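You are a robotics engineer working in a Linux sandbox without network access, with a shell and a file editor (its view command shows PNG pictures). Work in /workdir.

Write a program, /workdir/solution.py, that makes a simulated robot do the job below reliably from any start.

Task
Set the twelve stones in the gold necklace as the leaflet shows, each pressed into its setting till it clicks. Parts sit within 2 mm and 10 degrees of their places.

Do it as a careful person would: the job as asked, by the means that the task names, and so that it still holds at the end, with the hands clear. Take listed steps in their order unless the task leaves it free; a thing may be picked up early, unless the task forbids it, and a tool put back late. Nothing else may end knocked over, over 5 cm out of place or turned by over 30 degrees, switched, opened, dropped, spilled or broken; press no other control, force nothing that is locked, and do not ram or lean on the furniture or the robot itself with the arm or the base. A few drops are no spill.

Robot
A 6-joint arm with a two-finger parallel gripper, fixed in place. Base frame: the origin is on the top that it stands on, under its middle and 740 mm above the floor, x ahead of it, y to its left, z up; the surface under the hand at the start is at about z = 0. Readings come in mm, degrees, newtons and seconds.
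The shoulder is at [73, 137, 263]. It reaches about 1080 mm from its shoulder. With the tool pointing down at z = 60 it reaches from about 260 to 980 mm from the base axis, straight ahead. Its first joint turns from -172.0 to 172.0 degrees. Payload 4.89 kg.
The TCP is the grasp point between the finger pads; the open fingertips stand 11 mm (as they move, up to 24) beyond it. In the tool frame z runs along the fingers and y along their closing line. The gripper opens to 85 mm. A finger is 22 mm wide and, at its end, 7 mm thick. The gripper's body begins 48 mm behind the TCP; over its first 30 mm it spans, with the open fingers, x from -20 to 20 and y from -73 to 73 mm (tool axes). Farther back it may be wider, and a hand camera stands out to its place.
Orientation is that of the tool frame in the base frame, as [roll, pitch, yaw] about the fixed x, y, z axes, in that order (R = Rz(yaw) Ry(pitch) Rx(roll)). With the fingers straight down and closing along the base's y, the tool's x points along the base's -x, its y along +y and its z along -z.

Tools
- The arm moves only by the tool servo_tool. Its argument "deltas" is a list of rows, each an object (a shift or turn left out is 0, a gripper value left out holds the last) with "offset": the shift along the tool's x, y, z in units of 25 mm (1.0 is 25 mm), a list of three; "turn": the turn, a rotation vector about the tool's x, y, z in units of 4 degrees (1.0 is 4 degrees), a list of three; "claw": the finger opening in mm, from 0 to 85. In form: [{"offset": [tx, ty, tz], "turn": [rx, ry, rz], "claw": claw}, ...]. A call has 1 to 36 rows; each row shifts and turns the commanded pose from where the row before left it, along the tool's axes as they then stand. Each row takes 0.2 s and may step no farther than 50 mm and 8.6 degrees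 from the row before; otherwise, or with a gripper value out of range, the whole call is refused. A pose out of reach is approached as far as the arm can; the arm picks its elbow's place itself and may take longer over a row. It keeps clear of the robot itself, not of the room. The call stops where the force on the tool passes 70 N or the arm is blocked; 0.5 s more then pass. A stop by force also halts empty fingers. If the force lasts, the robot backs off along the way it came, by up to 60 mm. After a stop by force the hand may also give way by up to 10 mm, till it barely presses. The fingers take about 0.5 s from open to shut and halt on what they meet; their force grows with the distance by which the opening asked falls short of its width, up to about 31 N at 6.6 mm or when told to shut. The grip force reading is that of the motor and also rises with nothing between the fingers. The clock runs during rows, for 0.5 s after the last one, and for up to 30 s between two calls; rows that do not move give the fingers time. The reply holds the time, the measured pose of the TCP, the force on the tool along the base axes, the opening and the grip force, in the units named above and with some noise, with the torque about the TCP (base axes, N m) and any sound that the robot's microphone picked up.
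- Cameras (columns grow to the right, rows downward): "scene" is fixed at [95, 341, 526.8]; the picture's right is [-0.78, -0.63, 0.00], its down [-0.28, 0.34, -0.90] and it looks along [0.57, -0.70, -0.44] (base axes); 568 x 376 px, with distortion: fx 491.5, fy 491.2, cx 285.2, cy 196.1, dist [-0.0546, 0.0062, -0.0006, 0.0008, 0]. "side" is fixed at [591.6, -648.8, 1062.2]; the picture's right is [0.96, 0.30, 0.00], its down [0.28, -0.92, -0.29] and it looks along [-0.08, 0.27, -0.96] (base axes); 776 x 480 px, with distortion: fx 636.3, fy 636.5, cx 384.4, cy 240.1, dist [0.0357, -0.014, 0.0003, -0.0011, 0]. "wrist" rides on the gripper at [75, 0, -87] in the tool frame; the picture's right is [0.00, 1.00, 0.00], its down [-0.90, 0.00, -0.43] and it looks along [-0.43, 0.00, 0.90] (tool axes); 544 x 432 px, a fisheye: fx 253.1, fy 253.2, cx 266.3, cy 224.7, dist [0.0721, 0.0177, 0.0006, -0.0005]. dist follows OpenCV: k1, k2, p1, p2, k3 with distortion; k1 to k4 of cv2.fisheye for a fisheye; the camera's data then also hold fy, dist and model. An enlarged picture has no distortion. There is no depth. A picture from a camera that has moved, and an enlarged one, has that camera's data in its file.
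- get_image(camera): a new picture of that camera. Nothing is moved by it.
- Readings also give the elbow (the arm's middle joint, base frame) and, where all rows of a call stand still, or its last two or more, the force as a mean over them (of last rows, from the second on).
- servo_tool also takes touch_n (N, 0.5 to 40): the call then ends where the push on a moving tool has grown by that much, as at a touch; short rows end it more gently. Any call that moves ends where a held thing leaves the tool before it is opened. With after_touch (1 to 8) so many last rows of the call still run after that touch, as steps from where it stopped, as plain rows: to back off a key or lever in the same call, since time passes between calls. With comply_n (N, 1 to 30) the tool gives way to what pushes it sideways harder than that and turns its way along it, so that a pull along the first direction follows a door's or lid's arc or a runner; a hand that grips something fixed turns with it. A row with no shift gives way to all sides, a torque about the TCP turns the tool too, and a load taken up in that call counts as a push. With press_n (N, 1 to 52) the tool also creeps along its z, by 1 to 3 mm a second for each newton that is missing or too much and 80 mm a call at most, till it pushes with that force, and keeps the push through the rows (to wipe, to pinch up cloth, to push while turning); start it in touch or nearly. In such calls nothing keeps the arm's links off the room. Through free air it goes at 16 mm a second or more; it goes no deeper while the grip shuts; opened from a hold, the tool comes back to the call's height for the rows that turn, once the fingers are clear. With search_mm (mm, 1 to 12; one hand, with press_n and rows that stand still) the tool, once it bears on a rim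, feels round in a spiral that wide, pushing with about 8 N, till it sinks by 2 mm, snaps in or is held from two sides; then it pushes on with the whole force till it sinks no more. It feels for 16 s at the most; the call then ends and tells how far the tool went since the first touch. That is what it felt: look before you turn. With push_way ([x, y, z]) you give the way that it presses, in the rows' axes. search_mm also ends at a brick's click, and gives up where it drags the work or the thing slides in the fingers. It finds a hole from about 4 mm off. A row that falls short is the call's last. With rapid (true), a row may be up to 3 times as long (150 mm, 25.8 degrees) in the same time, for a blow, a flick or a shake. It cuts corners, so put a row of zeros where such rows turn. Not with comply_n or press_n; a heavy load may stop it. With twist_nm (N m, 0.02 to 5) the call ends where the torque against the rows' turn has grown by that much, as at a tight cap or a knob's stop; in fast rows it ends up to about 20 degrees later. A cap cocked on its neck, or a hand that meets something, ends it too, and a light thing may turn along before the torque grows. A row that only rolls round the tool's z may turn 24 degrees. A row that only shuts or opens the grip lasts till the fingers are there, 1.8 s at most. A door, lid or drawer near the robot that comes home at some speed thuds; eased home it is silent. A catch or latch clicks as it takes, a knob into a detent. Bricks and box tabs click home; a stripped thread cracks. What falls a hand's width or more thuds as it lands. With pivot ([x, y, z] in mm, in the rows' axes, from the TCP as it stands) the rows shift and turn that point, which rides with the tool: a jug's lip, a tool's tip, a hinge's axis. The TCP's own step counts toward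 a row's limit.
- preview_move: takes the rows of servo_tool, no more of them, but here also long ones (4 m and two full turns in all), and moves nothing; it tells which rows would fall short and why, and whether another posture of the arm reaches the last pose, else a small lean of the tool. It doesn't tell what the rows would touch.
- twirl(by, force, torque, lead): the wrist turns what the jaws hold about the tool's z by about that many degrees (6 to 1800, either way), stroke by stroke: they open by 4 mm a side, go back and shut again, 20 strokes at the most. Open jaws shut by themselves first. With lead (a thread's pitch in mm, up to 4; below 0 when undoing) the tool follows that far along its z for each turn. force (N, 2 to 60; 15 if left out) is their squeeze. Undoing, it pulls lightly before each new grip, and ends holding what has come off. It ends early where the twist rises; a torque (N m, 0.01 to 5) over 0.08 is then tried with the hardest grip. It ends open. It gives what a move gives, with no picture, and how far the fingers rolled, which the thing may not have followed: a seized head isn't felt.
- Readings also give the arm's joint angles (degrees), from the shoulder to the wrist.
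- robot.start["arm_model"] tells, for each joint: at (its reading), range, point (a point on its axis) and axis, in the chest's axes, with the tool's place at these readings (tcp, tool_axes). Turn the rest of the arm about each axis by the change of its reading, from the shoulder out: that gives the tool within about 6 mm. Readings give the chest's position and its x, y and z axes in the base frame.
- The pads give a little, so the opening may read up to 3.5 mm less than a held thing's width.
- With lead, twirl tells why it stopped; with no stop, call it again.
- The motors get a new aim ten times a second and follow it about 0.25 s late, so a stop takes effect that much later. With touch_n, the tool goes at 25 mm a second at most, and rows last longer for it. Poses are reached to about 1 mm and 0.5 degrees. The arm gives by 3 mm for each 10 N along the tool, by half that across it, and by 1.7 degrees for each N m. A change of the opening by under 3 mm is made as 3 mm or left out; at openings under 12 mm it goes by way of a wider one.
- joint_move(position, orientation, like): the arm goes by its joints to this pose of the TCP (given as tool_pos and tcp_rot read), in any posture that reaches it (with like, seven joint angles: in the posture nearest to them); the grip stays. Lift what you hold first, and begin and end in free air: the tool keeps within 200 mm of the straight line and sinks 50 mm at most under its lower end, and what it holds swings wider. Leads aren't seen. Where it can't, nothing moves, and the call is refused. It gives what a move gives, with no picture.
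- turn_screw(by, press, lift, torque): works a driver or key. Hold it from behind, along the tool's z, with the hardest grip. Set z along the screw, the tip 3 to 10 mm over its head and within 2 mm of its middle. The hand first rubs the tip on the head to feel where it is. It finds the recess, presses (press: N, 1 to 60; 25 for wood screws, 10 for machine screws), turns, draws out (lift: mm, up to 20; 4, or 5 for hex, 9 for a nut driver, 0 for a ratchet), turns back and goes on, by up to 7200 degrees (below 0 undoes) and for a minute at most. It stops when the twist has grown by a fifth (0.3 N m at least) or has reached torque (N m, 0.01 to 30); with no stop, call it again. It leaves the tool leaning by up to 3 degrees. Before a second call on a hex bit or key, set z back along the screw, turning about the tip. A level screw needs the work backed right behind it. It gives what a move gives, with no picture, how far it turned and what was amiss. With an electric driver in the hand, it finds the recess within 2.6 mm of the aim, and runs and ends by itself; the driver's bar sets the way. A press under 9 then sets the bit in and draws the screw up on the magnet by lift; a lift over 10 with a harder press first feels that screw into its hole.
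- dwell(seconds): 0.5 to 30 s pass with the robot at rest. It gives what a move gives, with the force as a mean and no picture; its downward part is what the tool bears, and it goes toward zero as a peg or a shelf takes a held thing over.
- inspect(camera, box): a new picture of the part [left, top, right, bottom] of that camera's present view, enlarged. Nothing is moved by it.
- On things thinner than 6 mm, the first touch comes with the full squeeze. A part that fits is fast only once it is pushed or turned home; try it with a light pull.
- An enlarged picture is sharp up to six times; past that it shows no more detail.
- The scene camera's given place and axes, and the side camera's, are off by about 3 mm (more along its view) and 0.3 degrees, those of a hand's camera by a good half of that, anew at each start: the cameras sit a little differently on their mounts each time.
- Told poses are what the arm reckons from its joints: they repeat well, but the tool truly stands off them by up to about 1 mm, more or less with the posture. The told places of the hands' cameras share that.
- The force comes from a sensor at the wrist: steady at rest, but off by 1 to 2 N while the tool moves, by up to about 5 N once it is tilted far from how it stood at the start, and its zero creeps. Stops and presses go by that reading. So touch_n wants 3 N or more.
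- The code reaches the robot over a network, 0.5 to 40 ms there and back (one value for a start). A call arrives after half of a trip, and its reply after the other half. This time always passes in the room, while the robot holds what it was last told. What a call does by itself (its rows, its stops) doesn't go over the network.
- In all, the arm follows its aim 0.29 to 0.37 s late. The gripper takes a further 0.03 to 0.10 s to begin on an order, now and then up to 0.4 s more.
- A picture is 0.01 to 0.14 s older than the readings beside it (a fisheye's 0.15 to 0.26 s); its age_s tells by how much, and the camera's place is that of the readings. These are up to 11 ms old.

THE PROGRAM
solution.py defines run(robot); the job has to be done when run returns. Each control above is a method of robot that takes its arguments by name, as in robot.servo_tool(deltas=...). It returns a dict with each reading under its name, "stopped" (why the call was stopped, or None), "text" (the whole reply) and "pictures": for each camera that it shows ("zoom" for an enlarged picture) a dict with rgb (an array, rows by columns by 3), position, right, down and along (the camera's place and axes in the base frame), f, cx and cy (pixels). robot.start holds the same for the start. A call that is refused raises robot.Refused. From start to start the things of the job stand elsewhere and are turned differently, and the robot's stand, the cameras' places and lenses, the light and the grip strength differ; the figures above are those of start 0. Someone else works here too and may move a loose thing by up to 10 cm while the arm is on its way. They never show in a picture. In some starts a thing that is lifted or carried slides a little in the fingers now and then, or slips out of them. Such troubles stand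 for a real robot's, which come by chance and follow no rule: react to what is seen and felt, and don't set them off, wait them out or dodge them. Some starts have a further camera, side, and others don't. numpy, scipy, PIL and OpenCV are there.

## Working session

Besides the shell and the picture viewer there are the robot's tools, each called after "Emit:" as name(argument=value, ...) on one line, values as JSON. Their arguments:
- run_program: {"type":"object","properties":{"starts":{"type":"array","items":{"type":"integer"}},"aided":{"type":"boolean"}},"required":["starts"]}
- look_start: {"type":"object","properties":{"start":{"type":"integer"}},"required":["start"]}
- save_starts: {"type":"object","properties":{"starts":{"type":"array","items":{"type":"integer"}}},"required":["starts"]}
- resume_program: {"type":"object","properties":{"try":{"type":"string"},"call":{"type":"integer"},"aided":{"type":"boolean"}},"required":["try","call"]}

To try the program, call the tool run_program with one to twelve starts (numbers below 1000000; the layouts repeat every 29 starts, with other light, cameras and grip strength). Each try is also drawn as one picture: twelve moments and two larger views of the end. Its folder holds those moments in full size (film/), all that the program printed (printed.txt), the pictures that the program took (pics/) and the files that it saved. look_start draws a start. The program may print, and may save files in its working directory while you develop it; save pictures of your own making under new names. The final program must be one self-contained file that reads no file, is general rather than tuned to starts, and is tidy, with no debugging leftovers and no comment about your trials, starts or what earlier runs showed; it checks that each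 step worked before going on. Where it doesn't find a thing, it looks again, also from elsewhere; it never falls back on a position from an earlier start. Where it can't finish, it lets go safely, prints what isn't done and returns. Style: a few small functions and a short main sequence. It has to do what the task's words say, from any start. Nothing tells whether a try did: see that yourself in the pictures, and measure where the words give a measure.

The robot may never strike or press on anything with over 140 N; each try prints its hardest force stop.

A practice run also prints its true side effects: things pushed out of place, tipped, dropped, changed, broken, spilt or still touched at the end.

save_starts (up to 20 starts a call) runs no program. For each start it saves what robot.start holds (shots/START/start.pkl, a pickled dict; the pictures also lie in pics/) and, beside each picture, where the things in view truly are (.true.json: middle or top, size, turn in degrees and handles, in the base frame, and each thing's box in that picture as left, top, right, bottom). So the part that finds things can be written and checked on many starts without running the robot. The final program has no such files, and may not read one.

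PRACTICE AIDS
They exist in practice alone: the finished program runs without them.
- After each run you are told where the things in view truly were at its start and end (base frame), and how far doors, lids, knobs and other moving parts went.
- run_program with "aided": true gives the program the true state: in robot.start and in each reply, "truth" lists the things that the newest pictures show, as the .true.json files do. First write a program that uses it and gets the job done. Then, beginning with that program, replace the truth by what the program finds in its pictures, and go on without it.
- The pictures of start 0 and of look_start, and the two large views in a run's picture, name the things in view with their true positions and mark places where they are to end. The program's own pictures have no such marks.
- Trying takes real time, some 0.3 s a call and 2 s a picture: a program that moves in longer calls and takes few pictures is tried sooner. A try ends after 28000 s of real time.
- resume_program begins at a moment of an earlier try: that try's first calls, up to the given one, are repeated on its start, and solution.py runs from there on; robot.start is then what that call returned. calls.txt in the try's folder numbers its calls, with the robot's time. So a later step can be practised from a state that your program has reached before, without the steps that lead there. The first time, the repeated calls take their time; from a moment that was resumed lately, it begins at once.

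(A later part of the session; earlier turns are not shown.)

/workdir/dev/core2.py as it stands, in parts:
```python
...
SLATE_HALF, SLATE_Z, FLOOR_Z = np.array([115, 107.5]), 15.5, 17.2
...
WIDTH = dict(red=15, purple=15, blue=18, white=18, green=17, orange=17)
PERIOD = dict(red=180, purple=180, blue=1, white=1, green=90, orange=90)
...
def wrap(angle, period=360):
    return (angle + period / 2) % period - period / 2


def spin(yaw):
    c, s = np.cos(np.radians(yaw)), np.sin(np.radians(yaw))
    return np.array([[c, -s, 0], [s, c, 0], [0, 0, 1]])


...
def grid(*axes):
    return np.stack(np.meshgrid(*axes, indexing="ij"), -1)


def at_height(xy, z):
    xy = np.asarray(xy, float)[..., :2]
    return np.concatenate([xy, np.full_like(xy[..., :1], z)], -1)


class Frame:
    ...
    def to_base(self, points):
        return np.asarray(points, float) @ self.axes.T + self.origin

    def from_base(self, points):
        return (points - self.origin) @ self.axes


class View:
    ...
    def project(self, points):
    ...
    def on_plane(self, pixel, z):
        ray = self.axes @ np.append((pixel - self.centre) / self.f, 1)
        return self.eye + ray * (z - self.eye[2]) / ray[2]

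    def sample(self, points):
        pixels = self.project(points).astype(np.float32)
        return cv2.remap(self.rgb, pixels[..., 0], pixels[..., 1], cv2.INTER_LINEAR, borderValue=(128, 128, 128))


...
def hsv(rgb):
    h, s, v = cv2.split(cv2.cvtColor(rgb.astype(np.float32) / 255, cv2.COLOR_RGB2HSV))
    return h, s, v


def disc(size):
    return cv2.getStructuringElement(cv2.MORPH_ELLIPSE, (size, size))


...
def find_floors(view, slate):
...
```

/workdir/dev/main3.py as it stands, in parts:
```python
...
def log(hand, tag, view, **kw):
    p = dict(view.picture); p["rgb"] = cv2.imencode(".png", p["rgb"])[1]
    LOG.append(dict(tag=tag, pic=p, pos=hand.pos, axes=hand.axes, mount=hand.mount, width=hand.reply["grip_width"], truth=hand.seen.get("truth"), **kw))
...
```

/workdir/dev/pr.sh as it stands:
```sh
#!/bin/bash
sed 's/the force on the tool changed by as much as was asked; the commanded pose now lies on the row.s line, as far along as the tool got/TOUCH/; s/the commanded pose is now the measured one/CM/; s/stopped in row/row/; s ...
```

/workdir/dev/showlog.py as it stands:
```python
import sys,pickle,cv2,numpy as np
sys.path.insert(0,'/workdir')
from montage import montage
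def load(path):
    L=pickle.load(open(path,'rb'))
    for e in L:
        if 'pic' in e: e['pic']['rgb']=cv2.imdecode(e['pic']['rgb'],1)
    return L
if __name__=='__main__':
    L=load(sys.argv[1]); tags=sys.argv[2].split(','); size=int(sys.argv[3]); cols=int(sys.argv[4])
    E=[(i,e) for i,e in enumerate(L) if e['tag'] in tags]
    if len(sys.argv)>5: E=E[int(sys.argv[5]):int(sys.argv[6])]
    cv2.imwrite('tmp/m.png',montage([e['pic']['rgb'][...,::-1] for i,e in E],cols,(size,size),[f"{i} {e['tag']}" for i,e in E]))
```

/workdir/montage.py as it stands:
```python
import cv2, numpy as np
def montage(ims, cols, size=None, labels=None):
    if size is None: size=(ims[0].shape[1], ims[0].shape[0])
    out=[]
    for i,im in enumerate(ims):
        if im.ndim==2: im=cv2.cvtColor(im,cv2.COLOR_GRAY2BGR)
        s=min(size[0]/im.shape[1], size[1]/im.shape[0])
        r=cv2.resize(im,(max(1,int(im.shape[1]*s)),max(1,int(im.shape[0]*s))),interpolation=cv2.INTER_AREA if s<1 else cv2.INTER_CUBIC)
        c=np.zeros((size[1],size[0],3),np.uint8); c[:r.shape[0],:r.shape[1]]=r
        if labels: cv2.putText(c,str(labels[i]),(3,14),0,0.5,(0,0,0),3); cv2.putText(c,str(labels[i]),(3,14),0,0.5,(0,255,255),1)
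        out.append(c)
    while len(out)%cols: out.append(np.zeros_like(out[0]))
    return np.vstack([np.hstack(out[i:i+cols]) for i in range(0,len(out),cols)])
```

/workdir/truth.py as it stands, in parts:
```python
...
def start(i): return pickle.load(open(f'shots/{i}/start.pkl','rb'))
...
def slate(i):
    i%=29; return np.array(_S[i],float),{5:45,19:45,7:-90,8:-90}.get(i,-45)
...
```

```bash
cd /workdir; for p in "7 LOST" "5 LOST" "37 LOST" "28 SLID"; do set -- $p; echo "### $1"; grep -m1 -B8 -A3 $2 runs/011_start$1/printed.txt | dev/pr.sh | cut -c1-200; done; echo; echo "### 39"; grep -B9 -A1 "top 19" runs/011_start39/printed.txt | dev/pr.sh | cut -c1-170 | tail -22; head -3 runs/011_start37/printed.txt | cut -c1-200
```

```text
### 7
survey 0.0 | t 35.4 err [ -7.8 -54.2  -0.1] z 299.9 F [-0.4, 0.3, 0.2] w 85.3 0.2   []
12 stones
== 0 red [-262.    8.    0.] cost 5 turn -46 lean 0 False
down | t 43.2 err [ -7.4 -56.2   0. ] z 32.4 F [-0.5, 0.7, 1.2] w 25.2 0.2 row 9: TOUCH  []
grip | t 44.7 err [ -7.  -56.8   4. ] z 36.4 F [-0.3, 2.8, 11.5] w 0.0 16.1   []
lift | t 45.7 err [0. 0. 0.] z 67.0 F [-0.6, 0.5, 0.1] w 0.0 19.3 row 3: the held thing left the tool; CM  []
carry | t 48.1 err [-0.   0.  -0.3] z 67.7 F [-0.5, 0.4, 0.5] w 0.0 19.1   []
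floor {4: array([ 0.46,  0.57, -0.  ])}
LOST
[('white', array([ 267., -421.,    0.]), 46.0, 0), ('green', array([ 180., -414.,    0.]), -36.0, 0), ('blue', array([ 178., -780.,    0.]), 57.0, 0), ('red', array([ 277., -368.,    0.]), -46.0, 0), 
[('white', array([ 267., -421.,    0.]), 46.0, 0), ('green', array([ 180., -414.,    0.]), -36.0, 0), ('blue', array([ 178., -780.,    0.]), 57.0, 0), ('red', array([ 277., -368.,    0.]), -46.0, 0), 
== 1 blue [ 104. -143.    0.] cost 0 turn 2 lean 0 False
### 5
open | t 345.3 err [0.  0.1 0.9] z 47.4 F [-0.4, 0.1, -0.3] w 26.5 0.0   []
up | t 346.4 err [0.3 0.1 0.7] z 68.7 F [-0.1, 0.2, -0.7] w 26.5 0.0   []
== 11 white [ 181. -122.    0.] cost 0 turn 1 lean 0 False
down | t 351.2 err [-0.2  0.1  1.6] z 30.1 F [-0.5, 0.4, 0.7] w 26.5 0.1   []
grip | t 352.5 err [0.7 1.1 7. ] z 35.5 F [-0.3, 0.9, 8.2] w 0.0 28.1   []
lift | t 353.5 err [0. 0. 0.] z 68.9 F [-0.5, 0.7, -1.1] w 0.0 28.1 row 3: the held thing left the tool; CM  []
carry | t 355.4 err [ 0.2 -0.6  0.6] z 68.6 F [-0.1, -0.1, -0.2] w 0.0 27.9   []
floor {11: array([-1.27, -0.73, -0.  ])}
LOST
[('white', array([542., 751.,   0.]), -151.0, 0), ('green', array([277., 660.,  18.]), 46.0, 0), ('blue', array([369., 716.,  18.]), -245.0, 0), ('red', array([349., 682.,  18.]), -45.0, 0), ('blue', 
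[('white', array([542., 751.,   0.]), -151.0, 0), ('green', array([277., 660.,  18.]), 46.0, 0), ('blue', array([369., 716.,  18.]), -245.0, 0), ('red', array([349., 682.,  18.]), -45.0, 0), ('blue', 

### 37
survey 0.0 | t 37.3 err [ -8.3 -56.7   0.2] z 300.2 F [-0.7, 0.3, 0.1] w 85.0 0.0   []
12 stones
== 0 red [-213.  -15.    0.] cost 10 turn -100 lean 0 False
down | t 46.2 err [ -7.5 -59.5   0.3] z 28.8 F [-0.5, -0.2, 0.2] w 25.0 0.2   []
grip | t 47.5 err [ -7.5 -59.5   0.2] z 28.7 F [-0.2, -0.2, 0.4] w 0.0 28.0   []
lift | t 48.8 err [ -7.6 -59.3   0.6] z 68.6 F [0.1, 0.1, -0.5] w 0.0 28.0   []
carry | t 52.5 err [ -3.3 -58.    0.4] z 68.4 F [-0.4, 0.4, 0.3] w 0.0 28.0   []
floor {6: array([-0.1,  1.2, -0. ])}
LOST
[('white', array([ 335., -423.,    0.]), -58.0, 0), ('green', array([ 220., -449.,    0.]), -3.0, 0), ('blue', array([ 381., -842.,    0.]), 77.0, 0), ('red', array([ 256., -416.,    0.]), 80.0, 0), (
[('white', array([ 335., -423.,    0.]), -58.0, 0), ('green', array([ 220., -449.,    0.]), -3.0, 0), ('blue', array([ 381., -842.,    0.]), 77.0, 0), ('red', array([ 256., -416.,    0.]), 80.0, 0), (
== 1 blue [ -49. -204.    0.] cost 0 turn 0 lean 0 False
### 28
12 stones
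== 0 red [-349.   71.    0.] cost 5 turn -52 lean 0 False
down | t 42.2 err [ 0.1  1.4 -0.7] z 27.8 F [0.0, 0.0, 0.1] w 24.8 0.1   []
grip | t 43.4 err [ 0.1  1.4 -0.6] z 27.9 F [0.1, 0.0, 0.4] w 14.8 33.8   []
lift | t 44.6 err [ 0.2  1.5 -0.8] z 67.2 F [-0.1, 0.0, -0.4] w 14.8 33.7   []
carry | t 48.2 err [-0.8  1.2 -0.9] z 67.1 F [0.4, 0.1, -0.3] w 14.8 33.8   []
floor {0: array([-0.82,  0.58, -0.  ])}
held [-0.1 -1.4 27.9] [ 0.2  0.4 28.1] tilt 0 yaw 0.7606863799698544
SLID
touch [ 0.1 -0.8  1.3] | t 51.3 err [-0.7  0.7  0. ] z 46.6 F [-0.5, -0.4, 0.5] w 14.8 33.4 row 7: TOUCH  []
search [-0.6 -1.6  0.1] | t 58.4 err [0. 0. 0.] z 45.4 F [0.2, 0.3, 1.2] w 14.8 33.8 row 4: SANK; CM snap []
open | t 59.6 err [ 0.   0.  -0.1] z 45.3 F [0.2, -0.1, 0.3] w 23.6 0.0   []

### 39
touch [-0.6  0.1  1.5] | t 81.3 err [-1.2  0.4  0. ] z 47.3 F [-0.8, 0.9, 0.5] w 17.7 20.0 row 7: TOUCH  []
search [-1.5 -0.4  1.4] | t 89.3 err [0. 0. 0.] z 47.2 F [0.1, 0.8, 1.7] w 17.7 19.8 row 4: SANK; CM  []
open | t 90.5 err [ 0.   0.  -0.1] z 47.1 F [0.3, 0.6, 0.7] w 26.0 0.0   []
up | t 91.6 err [-0.2  0.3 -0.1] z 67.9 F [0.3, 0.6, 0.5] w 26.0 0.1   []
top 8 [0.5 0.7 0.5] | t 95.9 err [0.5 0.7 8.5] z 54.8 F [-5.4, 5.2, 21.6] w 0.0 10.5   []
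top 11 [0.4 0.7 0.4] | t 97.2 err [ 0.4  0.7 11.4] z 54.7 F [-5.1, 8.3, 28.3] w 0.0 9.9   []
top 14 [0.6 0.7 0.3] | t 98.5 err [ 0.6  0.7 14.3] z 54.6 F [-9.5, 10.7, 35.8] w 0.0 10.2   []
top 17 [0.5 0.8 0.2] | t 99.8 err [ 0.5  0.8 17.2] z 54.5 F [-11.4, 11.9, 42.3] w 0.0 9.8   []
top 19 [ 0.6  0.6 -0.8] | t 100.9 err [ 0.6  0.6 18.2] z 53.5 F [-11.3, 11.5, 43.1] w 0.0 10.5  snap []
up | t 102.0 err [ 0.2  0.1 -0.9] z 67.1 F [0.3, 0.9, 0.1] w 0.0 16.0   []
--
held [ 0.1  0.6 28.5] [ 0.5  0.4 27.9] tilt 0 yaw 0.035071468762339464
touch [-0.6  0.8  1.2] | t 190.3 err [0.3 0.4 0. ] z 46.9 F [-0.5, 1.3, 1.1] w 16.7 19.7 row 7: TOUCH  []
search [-0.6  1.9  0.9] | t 196.3 err [0. 0. 0.] z 46.6 F [-0.2, 0.1, 2.0] w 16.7 20.0 row 4: SANK; CM  []
open | t 197.6 err [-0.1  0.2 -0.8] z 45.8 F [0.4, 0.4, 1.1] w 25.3 0.1   []
up | t 198.7 err [-0.6  0.8 -0.1] z 67.9 F [0.6, 0.5, 0.2] w 25.3 0.0   []
top 8 [ 0.4 -0.2  0.4] | t 203.0 err [ 0.4 -0.2  8.4] z 54.7 F [-3.3, 4.3, 17.7] w 0.0 10.2   []
top 11 [ 0.4 -0.2  0.3] | t 204.2 err [ 0.4 -0.2 11.3] z 54.6 F [-5.2, 6.3, 24.0] w 0.0 10.6   []
top 14 [ 0.4 -0.2  0.3] | t 205.5 err [ 0.4 -0.2 14.3] z 54.6 F [-7.2, 7.3, 29.7] w 0.0 10.1   []
top 17 [ 0.3 -0.1  0.2] | t 206.8 err [ 0.3 -0.1 17.2] z 54.5 F [-9.3, 8.9, 36.2] w 0.0 10.7   []
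top 19 [ 0.3 -0.1  0.1] | t 207.9 err [ 0.3 -0.1 19.1] z 54.4 F [-10.5, 9.9, 39.9] w 0.0 10.4   []
up | t 209.0 err [-0.6  0.  -0.4] z 67.6 F [-0.1, 0.4, 0.1] w 0.0 15.5   []
cal 36 [ 2.7076e+02 -6.2903e+02  2.7005e+02  7.8000e-01  1.1900e+00 -1.4800e+00
  1.6000e-01 -1.0000e-01 -6.0000e-02] 0.2
leaflet [-36.  173.    6.6] 70.0
```

```bash
cd /workdir; cat runs/0{09,10,11}_*/printed.txt | grep "^held" | tr -d '[]' | awk '{dx=$5-$2; dy=$6-$3; dz=$7-$4; n++; sx+=dx; sz+=dz; qx+=dx*dx; qz+=dz*dz; if (dx*dx>1.5 || dz*dz>1.5 || $9!=0 || $11*$11>4) print} END {print n, sx/n, sqrt(qx/n), sz/n, sqrt(qz/n)}'; cat runs/0{09,10,11}_*/printed.txt | grep "^touch" | tr -d '[]' | awk '{printf "%d\n", $4*2+0.5}' | sort -n | uniq -c; cat runs/011_*/printed.txt | grep "^search" | dev/pr.sh | sed 's/.*row/row/' | sort | uniq -c; cat runs/011_*/printed.txt | grep -B1 -A4 "^touch.*snap" | head; python3 - <<'EOF'
import sys; sys.path[:0]=['/workdir','/workdir/dev']
from showlog import load; from montage import montage; import cv2
L=load('runs/011_start5/log.pkl'); M=load('runs/011_start7/log.pkl')
cv2.imwrite('tmp/m.png',montage([e['pic']['rgb'][...,::-1] for e in L[52:55]+M[5:10]],4,(480,480)))
EOF
```

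```text
held  0.   0.5 28.3  0.   0.1 27.2 tilt 0 yaw -89.01851636687479
held  0.2  0.5 28.8  0.2  0.2 29.  tilt 1 yaw -0.018516366874791856
held -0.3 -0.  28.8  0.4  0.  28.1 tilt 0 yaw 21.223085635908262
held -0.2 -0.2 30.4 -1.1 -0.2 30.3 tilt 1 yaw -0.06658729967966792
191 0.0544503 0.483876 -0.0544503 0.385469
      1 1
     21 2
    121 3
     20 4
      4 5
     14 6
     10 7
     27 row 4: SANK; CM  []
    103 row 4: SANK; CM snap []
```

View /workdir/tmp/m.png

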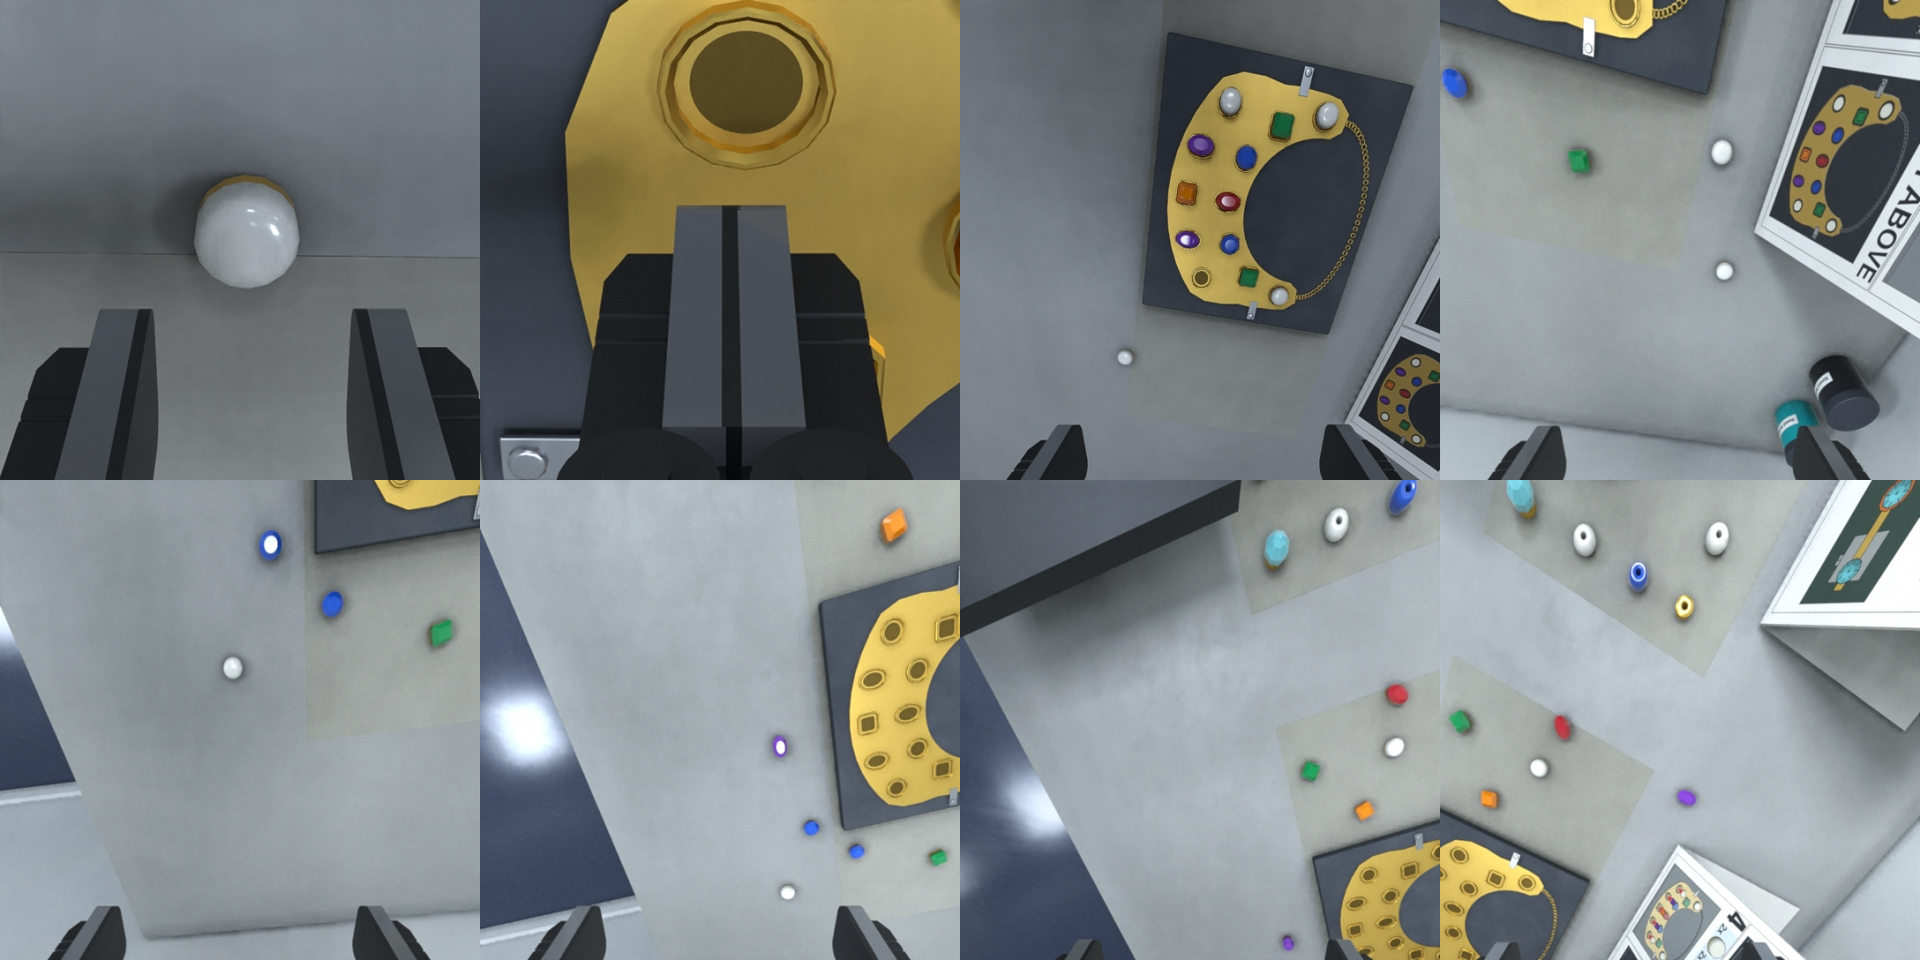

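```bash
cd /workdir; cat > dev/mkset.py <<'EOF'
import sys,glob,re,pickle; sys.path[:0]=['/workdir','/workdir/dev']
from core2 import *
def kind_of(t):
    return next((k for k in WIDTH if k in t["name"]), None) if ("stone" in t["name"] or "button" in t["name"]) else None
D=[]
for f in [f for f in sorted(glob.glob('runs/0*/log.pkl')) if f>'runs/008']:
    L=pickle.load(open(f,'rb')); fr=[e for e in L if e['tag']=='frames']
    if not fr or 'start37' in f: continue
    for i,e in enumerate(L):
        if e['tag'] in('close','held','set','parked','heldlean'):
            T=[t for t in e['truth'] if kind_of(t)==e['kind']]
            ref=e.get('place',e['pos'])
            t=min(T,key=lambda t:np.linalg.norm(np.array(t['centre'])-ref),default=None)
            if t is None or np.linalg.norm(np.array(t['centre'])-ref)>(60 if e['tag']!='close' else 9) or np.linalg.norm(np.array(t['centre'][:2])-e['pos'][:2])>30: continue
            z=t['foot_top_z'][0]; z={16:15.5,18:17.3,19:18.5}.get(z,z) if e['tag'] not in('held','heldlean') else z-0.3
            D.append(dict(tag=e['tag'],kind=e['kind'],pic=e['pic'],mount=e['mount'],pos=e['pos'],axes=e['axes'],place=np.array([*t['centre'][:2],z]),yaw=t['yaw']-90,src=f"{f[5:-8]}:{i}"))
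pickle.dump(D,open('tmp/set.pkl','wb'))
import collections; print(collections.Counter(d['tag'] for d in D))
EOF
python3 dev/mkset.py
cat > dev/fit1.py <<'EOF'
from core2 import *
SHAPE = dict(red="oval", purple="oval", blue="round", white="round", green="square", orange="square")
HUE = dict(red=355, orange=25, green=145, blue=222, purple=272)
_A = np.radians(np.arange(0, 360, 22.5))
OUTLINE = dict(round=9 * np.c_[np.cos(_A), np.sin(_A)], oval=np.c_[11.5 * np.cos(_A), 7.5 * np.sin(_A)],
               square=np.array([(8.5, 6.4), (6.4, 8.5), (-6.4, 8.5), (-8.5, 6.4), (-8.5, -6.4), (-6.4, -8.5), (6.4, -8.5), (8.5, -6.4)]))
P = dict(band=3.5, girdle=8.5, top=12.5, scale=0.55, p1=9.3, p2=11.3, s2=0.85, p3=12.5, s3=0.5, eps=6, blur=1.2)
STEP = 0.2

def edge_field(image):
    image = cv2.GaussianBlur(np.float32(image), (0, 0), P['blur'])
    gx, gy = (np.atleast_3d(g) for g in np.gradient(image, axis=(0, 1)))
    field = np.dstack([(gx**2 - gy**2).sum(-1), (2 * gx * gy).sum(-1)])
    return field / (np.linalg.norm(field, axis=-1, keepdims=True) + P['eps'])

def sketch(view, kind, place, yaw):
    rings = [(1, 0), (1, P['band'])] + ([(1, P['p1']), (P['s2'], P['p2']), (P['s3'], P['p3'])] if kind == "white" else [(1, P['girdle']), (P['scale'], P['top'])])
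    points = place + np.array([at_height(OUTLINE[SHAPE[kind]] * s, z) for s, z in rings]) @ spin(yaw).T
    flat = view.eye + (points - view.eye) * (place[2] + 6 - view.eye[2]) / (points[..., 2:] - view.eye[2]) - place
    pixels = np.int32((flat[..., 1::-1] / STEP + 90) * 16)
    image = np.zeros((181, 181), np.uint8)
    for first, shade in ((0, 20), (1, 40), (3, 40 if kind == "white" else 50)):
        cv2.fillConvexPoly(image, cv2.convexHull(pixels[first:].reshape(-1, 2)), shade, cv2.LINE_8, 4)
    return image

def fit_stone(view, kind, place, yaws, reach=6):
    n = 90 + int(reach / STEP)
    picture = view.sample(place + at_height(grid(*[np.arange(-n, n + 1) * STEP] * 2), 6))
    edges, best = edge_field(picture), (-1,)
    for yaw in yaws:
        drawn = sketch(view, kind, place, yaw)
        pattern = edge_field(drawn)
        score = cv2.matchTemplate(edges, pattern, cv2.TM_CCORR) / np.linalg.norm(pattern, axis=-1).sum()
        i, j = np.unravel_index(score.argmax(), score.shape)
        if score[i, j] > best[0]:
            best = score[i, j], place + (np.array([i, j, n - 90]) - n + 90) * STEP, yaw, drawn, picture[i:i + 181, j:j + 181]
    return best
EOF
cat > dev/t_fit.py <<'EOF'
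import sys,pickle,time; sys.path[:0]=['/workdir','/workdir/dev']
from fit1 import *; from montage import montage
D=pickle.load(open('tmp/set.pkl','rb'))
def view(d): return View({**d['pic'],'rgb':cv2.imdecode(d['pic']['rgb'],1)},d['mount'])
def overlay(b):
    im=cv2.resize(b[4],None,fx=2,fy=2)[...,::-1].copy(); m=cv2.resize(b[3],None,fx=2,fy=2,interpolation=0); im[cv2.Canny(m,5,10)>0]=(255,255,0); return im
if __name__=='__main__':
  rng=np.random.default_rng(0); ims=[];labs=[]
  for tag in ('close','parked','set','held'):
    for kind in WIDTH:
        R=[]
        for d in D:
            if d['tag']==tag and d['kind']==kind:
                yaws=np.arange(0,PERIOD[kind],2.0) if tag in('close','parked') else [d['yaw']]
                b=fit_stone(view(d),kind,d['place']+(*rng.uniform(-2,2,2),0),yaws)
                e=(b[1]-d['place'])@d['axes']; R.append((b[0],e[0],e[1],wrap(b[2]-d['yaw'],PERIOD[kind])))
                if np.hypot(*e[:2])>1.8 or abs(R[-1][3])>3 or len(R)==1: ims.append(overlay(b)); labs.append(f"{tag} {d['src']} {b[0]:.2f} {e[0]:.1f} {e[1]:.1f}")
        R=np.array(R)
        if len(R): print(tag,kind,len(R),'score min/med',R[:,0].min().round(2),np.median(R[:,0]).round(2),'mean',R[:,1:].mean(0).round(2),'sd',R[:,1:].std(0).round(2),'max',abs(R[:,1:]).max(0).round(1))
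  cv2.imwrite('tmp/m.png',montage(ims[:40],8,(240,240),labs))
EOF
time python3 dev/t_fit.py
```

```text
Counter({'close': 231, 'held': 203, 'set': 179, 'heldlean': 26, 'parked': 26})
close red 18 score min/med 0.75 0.79 mean [-0.15  0.09  0.  ] sd [0.79 0.74 0.58] max [2.4 1.5 1. ]
close purple 35 score min/med 0.73 0.8 mean [-0.27  0.01 -0.17] sd [0.83 0.64 0.81] max [1.8 1.1 2. ]
close blue 44 score min/med 0.74 0.79 mean [-0.43  0.02  0.  ] sd [0.75 0.65 0.  ] max [2.  1.4 0. ]
close white 79 score min/med 0.76 0.85 mean [-0.12 -0.    0.  ] sd [0.75 0.66 0.  ] max [2.  1.6 0. ]
close green 38 score min/med 0.65 0.74 mean [-0.44  0.02  0.  ] sd [0.82 0.71 0.79] max [2.5 2.4 1. ]
close orange 17 score min/med 0.76 0.78 mean [-0.6   0.03  0.24] sd [0.74 0.75 0.81] max [2. 2. 1.]
parked red 1 score min/med 0.87 0.87 mean [-1.7  -0.37  0.  ] sd [0. 0. 0.] max [1.7 0.4 0. ]
parked purple 1 score min/med 0.87 0.87 mean [-0.07  2.06 -1.  ] sd [0. 0. 0.] max [0.1 2.1 1. ]
parked blue 10 score min/med 0.79 0.81 mean [-0.51  0.35  0.  ] sd [1.03 0.9  0.  ] max [2.4 1.4 0. ]
parked white 10 score min/med 0.85 0.9 mean [-0.96 -0.1   0.  ] sd [1.11 0.73 0.  ] max [3.  1.1 0. ]
parked green 4 score min/med 0.7 0.79 mean [-1.89  0.05 -0.75] sd [1.16 1.11 0.43] max [3.  1.5 1. ]
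set red 15 score min/med 0.72 0.75 mean [-0.65 -0.02  0.  ] sd [0.72 0.74 0.  ] max [2.2 1.4 0. ]
set purple 30 score min/med 0.82 0.86 mean [-0.7  -0.03  0.  ] sd [0.73 0.79 0.  ] max [2.  1.4 0. ]
set blue 30 score min/med 0.8 0.85 mean [-0.81 -0.11  0.  ] sd [0.83 0.68 0.  ] max [2.3 1.4 0. ]
set white 59 score min/med 0.87 0.9 mean [-0.44 -0.07  0.  ] sd [0.77 0.68 0.  ] max [1.8 1.8 0. ]
set green 30 score min/med 0.77 0.8 mean [-0.78 -0.05  0.  ] sd [0.7  0.78 0.  ] max [1.9 1.6 0. ]
set orange 15 score min/med 0.68 0.72 mean [-0.74  0.08  0.  ] sd [0.84 0.7  0.  ] max [2.7 1.3 0. ]
held red 17 score min/med 0.66 0.67 mean [-0.82  0.14  0.  ] sd [0.92 0.65 0.  ] max [2.3 1.4 0. ]
held purple 34 score min/med 0.64 0.68 mean [-0.86  0.07  0.  ] sd [0.81 0.72 0.  ] max [2.9 1.5 0. ]
held blue 34 score min/med 0.62 0.69 mean [-0.93  0.    0.  ] sd [0.81 0.67 0.  ] max [2.7 1.6 0. ]
held white 67 score min/med 0.65 0.71 mean [-0.72 -0.05  0.  ] sd [0.82 0.71 0.  ] max [2.2 1.4 0. ]
held green 34 score min/med 0.59 0.64 mean [-0.77 -0.1   0.  ] sd [0.75 0.78 0.  ] max [2.3 1.6 0. ]
held orange 17 score min/med 0.59 0.65 mean [-0.78  0.14  0.  ] sd [0.7  0.67 0.  ] max [1.8 1.2 0. ]
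real	0m46.016s
user	0m44.462s
sys	0m1.625s
```

View /workdir/tmp/m.png

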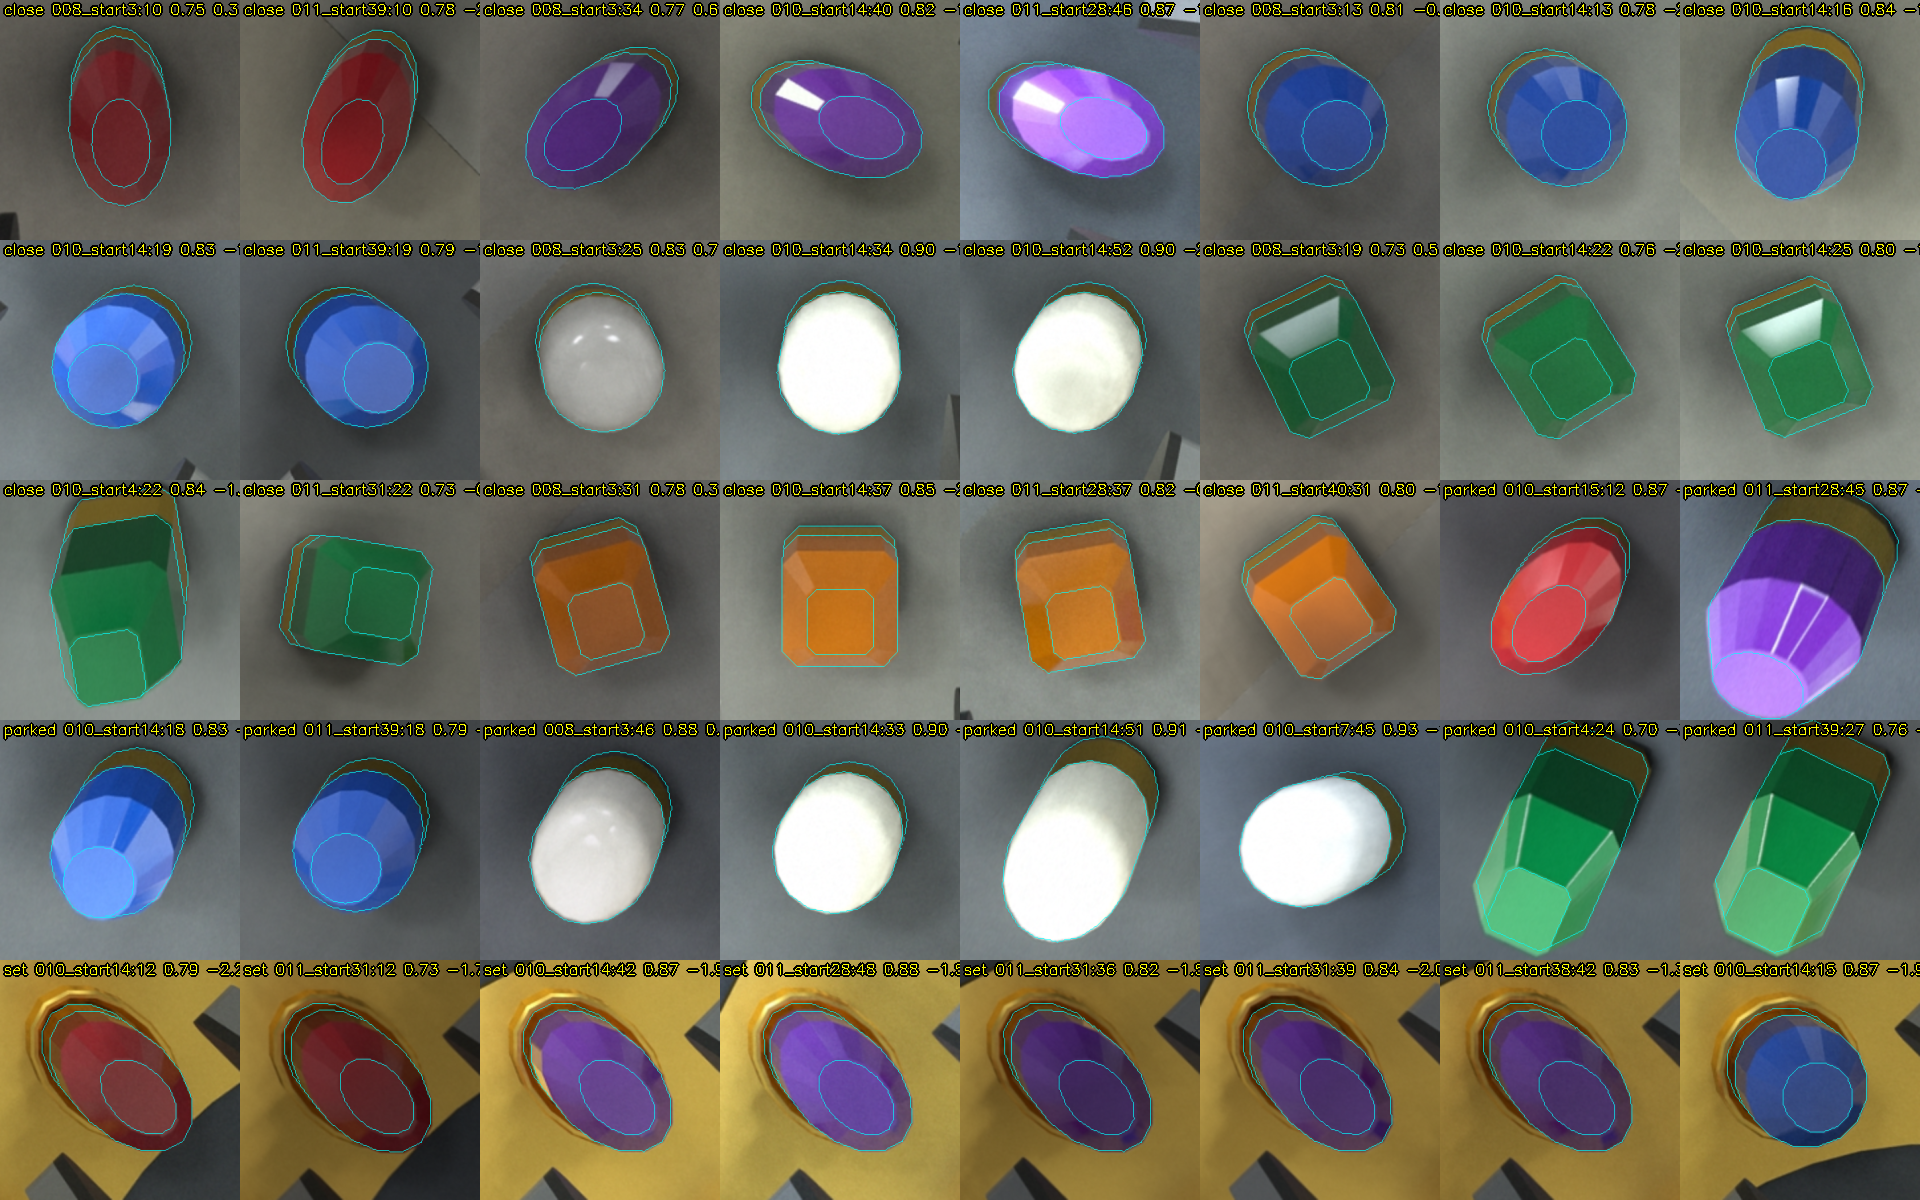

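```bash
cd /workdir; cat > dev/t_bundle.py <<'EOF'
import sys,glob,re,pickle; sys.path[:0]=['/workdir','/workdir/dev']
from fit1 import *; from showlog import load
import os
if not os.path.exists('tmp/sight.pkl'):
    runs=[]
    for f in [f for f in sorted(glob.glob('runs/0*/log.pkl')) if f>'runs/008']:
        L=load(f); fr=[e for e in L if e['tag']=='frames']
        if not fr or any(r['n']==re.search(r'start(\d+)',f)[1] for r in runs): continue
        S=Frame(*fr[0]['slate']); sight=[]
        for e in [e for e in L if e['tag'] in('slate','cal')]+[e for e in L if e['tag']=='held'][:1]:
            v=View(e['pic']); fl=find_floors(v,S); pic={**e['pic'],'rgb':None}
            if fl: sight.append((e['tag'],pic,list(fl),np.array([v.project(p) for p in fl.values()])))
        runs.append(dict(n=re.search(r'start(\d+)',f)[1],slate=fr[0]['slate'],sight=sight))
    pickle.dump(runs,open('tmp/sight.pkl','wb'))
runs=pickle.load(open('tmp/sight.pkl','rb'))
def tmpl(g):
    r,bu,bv,gu,gv,wu,wv,o,pu,pv,xu,xv=g[:12]
    return np.array([(0,r),(-bu,bv),(bu,bv),(-gu,gv),(gu,gv),(-wu,wv),(wu,wv),(0,o),(-pu,pv),(pu,pv),(-xu,xv),(xu,xv)])
g0=np.array([-33.9,37.7,-24.4,66.7,1.6,80,38.2,-73.9,40.2,-67,75.9,-47.1,17.2])
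def res(x):
    T=at_height(tmpl(x),x[12]); out=[[(x[0]+33.9)*10]]
    for r,y in zip(runs,x[13:].reshape(-1,9)):
        for tag,pic,ks,px in r['sight']:
            v=View(pic,y[3:]); s=np.linalg.norm(v.eye-Frame(*y[:3]).to_base(T[ks]).mean(0))/v.f
            out.append(((v.project(Frame(*y[:3]).to_base(T[ks]))-px)*s/0.2).ravel())
        out+= [y[3:6]/(1.7,1.7,2.5),y[6:]/0.2]
    return np.concatenate(out)
x0=np.concatenate([g0]+[[*r['slate'],0,0,0,0,0,0] for r in runs])
f=least_squares(res,x0,loss='soft_l1'); np.set_printoptions(suppress=True,precision=2,linewidth=150)
print(f.x[:13],f.fun.std()); Y=f.x[13:].reshape(-1,9); print(np.c_[[int(r['n']) for r in runs],Y]); print(Y[:,3:].mean(0),Y[:,3:].std(0))
EOF
time python3 dev/t_bundle.py
cat > dev/t_model.py <<'EOF'
import sys; sys.path[:0]=['/workdir','/workdir/dev']
from t_fit import *; import fit1
E=[d for d in D if d['tag'] in('close','parked')][::3]; V=[view(d) for d in E]
def sc(w): return np.mean([fit_stone(v,d['kind'],d['place'],[d['yaw']],3)[0] for v,d in zip(V,E) if (d['kind']=='white')==w]).round(4)
for k,ds,w in (('band',.3,False),('girdle',.3,False),('top',.3,False),('scale',.02,False),('band',.3,True),('p1',.4,True),('p2',.4,True),('s2',.03,True),('p3',.4,True),('s3',.1,True)):
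    b=P[k]; r=[]
    for m in (-2,-1,0,1,2): P[k]=b+m*ds; r.append(sc(w))
    P[k]=b+(np.argmax(r)-2)*ds; print(k,b,*r,'->',round(P[k],2))
EOF
python3 dev/t_model.py
```

```text
[-33.9   37.53 -24.56  66.28   1.32  79.54  37.66 -73.89  40.02 -67.01  75.46 -47.17  18.14] 0.7251246927442478
[[   3.    635.87 -254.62  314.74   -0.2    -0.76   -0.08   -0.16   -0.01    0.12]
 [   1.    636.37 -255.22  315.09    0.64   -1.26   -3.6    -0.2    -0.08   -0.02]
 [  14.    707.96 -395.52  314.94   -0.73    0.38   -1.98    0.11   -0.09   -0.  ]
 [  15.    601.39 -289.99  315.03    0.      1.37   -0.3     0.05   -0.13   -0.06]
 [   4.    707.63 -326.32  313.5     4.26    1.35    2.84   -0.04   -0.88    0.99]
 [   5.    325.    707.02   44.95   -0.8     0.3    -2.25    0.08   -0.06    0.11]
 [   7.    270.02 -630.46  269.94    1.25   -1.48   -5.14   -0.11   -0.2     0.13]
 [  28.    672.16 -289.11  315.04    1.26   -0.48    2.1    -0.26   -0.2     0.13]
 [  29.    635.05 -325.38  314.62   -0.02   -1.15    1.15   -0.32    0.02    0.22]
 [  31.    637.99 -325.36  314.22    0.29    3.49   -3.06    0.2    -0.23    0.79]
 [  35.    636.33 -325.12  314.92   -0.99    0.62    2.06    0.4     0.36    0.09]
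 [  37.    271.17 -629.04  270.08    2.      0.64   -1.03    0.01   -0.34   -0.17]
 [  38.    706.59 -324.97  315.15   -0.75   -0.79   -1.99   -0.09    0.18   -0.24]
 [  39.    708.2  -325.98  314.07    1.16   -0.62    1.92    0.14   -0.15    0.9 ]
 [  40.    636.7  -324.6   315.06    1.44    0.9    -1.49    0.13    0.05   -0.12]
 [  41.    671.37 -289.91  315.23   -0.4     2.21    1.31    0.29    0.11   -0.12]
 [  42.    706.3  -325.4   314.64    0.38   -1.2     0.68    0.03   -0.29    0.25]]
[ 0.52  0.21 -0.52  0.02 -0.11  0.18] [1.28 1.34 2.23 0.19 0.26 0.36]
band 3.5 0.7884 0.7946 0.7967 0.794 0.7868 -> 3.5
girdle 8.5 0.7735 0.7882 0.7967 0.7959 0.7865 -> 8.5
top 12.5 0.7902 0.7956 0.7967 0.7919 0.7819 -> 12.5
scale 0.55 0.7576 0.778 0.7967 0.8041 0.7943 -> 0.57
band 3.5 0.8455 0.8537 0.8623 0.8683 0.8721 -> 4.1
p1 9.3 0.8953 0.8876 0.8721 0.8473 0.8134 -> 8.5
p2 11.3 0.8906 0.8937 0.8953 0.8841 0.8608 -> 11.3
s2 0.85 0.891 0.893 0.8953 0.8826 0.8544 -> 0.85
p3 12.5 0.8953 0.8953 0.8953 0.8953 0.8953 -> 11.7
s3 0.5 0.8953 0.8953 0.8953 0.8953 0.8953 -> 0.3
real	0m30.795s
user	0m31.759s
sys	0m0.679s
```

```bash
cd /workdir; cat > dev/surv1.py <<'EOF'
from fit1 import *
def colours(rgb):
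    """One mask for each kind of stone, for a picture of 1 mm a pixel."""
    grey = np.median(rgb.reshape(-1, 3), axis=0)
    h, s, v = hsv(rgb * (grey.mean() / grey))
    masks = {kind: (np.abs(wrap(h - hue)) < span) & (s > 0.3) & (v > 0.12) for kind, (hue, span) in HUES.items()}
    light = cv2.GaussianBlur(rgb.min(-1), (0, 0), 1)
    masks["white"] = (light > 1.15 * cv2.morphologyEx(light, cv2.MORPH_OPEN, disc(31)) + 4) & (s < 0.2)
    return masks
HUES = dict(red=(355, 15), orange=(24, 12), green=(145, 25), blue=(222, 17), purple=(272, 20))
def likeness(rgb):
    r = np.linalg.norm(grid(*[np.arange(-20, 21)] * 2), axis=-1)
    inner, outer = (m / m.sum() for m in (r < 8.5, (r > 14) & (r < 20)))
    return np.dstack([cv2.filter2D(np.float32(m), -1, inner - 1.5 * outer) for m in colours(rgb).values()])
KINDS = [*HUES, "white"]
def peaks(score, level):
    best = cv2.GaussianBlur(score.max(-1), (0, 0), 1.5)
    return [(KINDS[score[i, j].argmax()], i, j, best[i, j]) for i, j in np.argwhere((best > level) & (best == cv2.dilate(best, disc(25))))]
EOF
cat > dev/t_surv.py <<'EOF'
import sys,glob,re,pickle; sys.path[:0]=['/workdir','/workdir/dev']
from surv1 import *; from showlog import load; from montage import montage
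def kind_of(t): return next((k for k in WIDTH if k in t["name"]), None) if ("stone" in t["name"] or "button" in t["name"]) else None
S={k:[] for k in KINDS}; fp=[]; miss=[]; err=[]; seen=set()
for f in [f for f in sorted(glob.glob('runs/0*/log.pkl')) if f>'runs/008']:
    L=load(f); fr=[e for e in L if e['tag']=='frames']; n=re.search(r'start(\d+)',f)[1]
    if not fr or n in seen: continue
    seen.add(n); slate=Frame(*fr[0]['slate']); leaf=Frame(*fr[0]['leaflet'])
    for e in [e for e in L if e['tag']=='survey'][:5]:
        v=View(e['pic'],e['mount']); c=v.on_plane(np.array([272,272]),8)
        ground=c+at_height(grid(*[np.arange(-280,281.)]*2),0); rgb=v.sample(ground)
        px=v.project(ground); ok=((px>12)&(px<(532,480))).all(-1)
        a,b,_=np.moveaxis(leaf.from_base(ground),-1,0); ok&=~((abs(a)<215)&(b>-5)); ok&=~(abs(slate.from_base(ground))[...,:2]<SLATE_HALF+10).all(-1)
        P_=[p for p in peaks(likeness(rgb),0.2) if ok[p[1],p[2]]]; used=set()
        def crop(i,j): return cv2.getRectSubPix(rgb,(60,60),(float(j),float(i)))[...,::-1]
        for t in e['truth']:
            k=kind_of(t); ij=np.int32(np.round(np.array(t['centre'][:2])-c[:2]+280))
            if not k or (ij<0).any() or (ij>560).any() or not ok[tuple(ij)]: continue
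            m=[p for p in P_ if np.hypot(p[1]-ij[0],p[2]-ij[1])<8]; used|=set(m)
            if m and m[0][0]==k: S[k].append(m[0][3]); err.append(np.hypot(m[0][1]-ij[0],m[0][2]-ij[1]))
            if not m or m[0][0]!=k or m[0][3]<0.5: miss.append((crop(*ij),f"{n} {k} {m[0][0]+str(round(float(m[0][3]),2)) if m else ''}"))
        for p in P_:
            if p not in used and p[3]>0.35:
                near=[t['name'] for t in e['truth'] if np.linalg.norm(t['centre'][:2]-ground[p[1],p[2],:2])<14]
                if not near: fp.append((crop(p[1],p[2]),f"{p[0]} {p[3]:.2f} {slate.from_base(ground[p[1],p[2]])[:2].round().astype(int)}"))
for k in S: print(k,len(S[k]),np.percentile(S[k],[0,5,50]).round(2))
print('err',np.percentile(err,[50,95,100]).round(1),'miss',len(miss),'fp',len(fp))
A=miss[:24]+[(np.zeros((60,60,3),np.uint8),'FALSE:')]+fp[:59]
cv2.imwrite('tmp/m.png',montage([a for a,_ in A],12,(160,160),[b for _,b in A]))
EOF
time python3 dev/t_surv.py
```

```text
red 26 [0.48 0.59 0.91]
orange 30 [0.56 0.58 0.98]
green 56 [0.56 0.91 0.93]
blue 61 [0.48 0.54 0.94]
purple 60 [0.41 0.45 0.89]
white 121 [0.64 0.88 0.93]
err [1.2 3.1 5.8] miss 17 fp 222
real	0m22.046s
user	0m21.060s
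sys	0m0.443s
```

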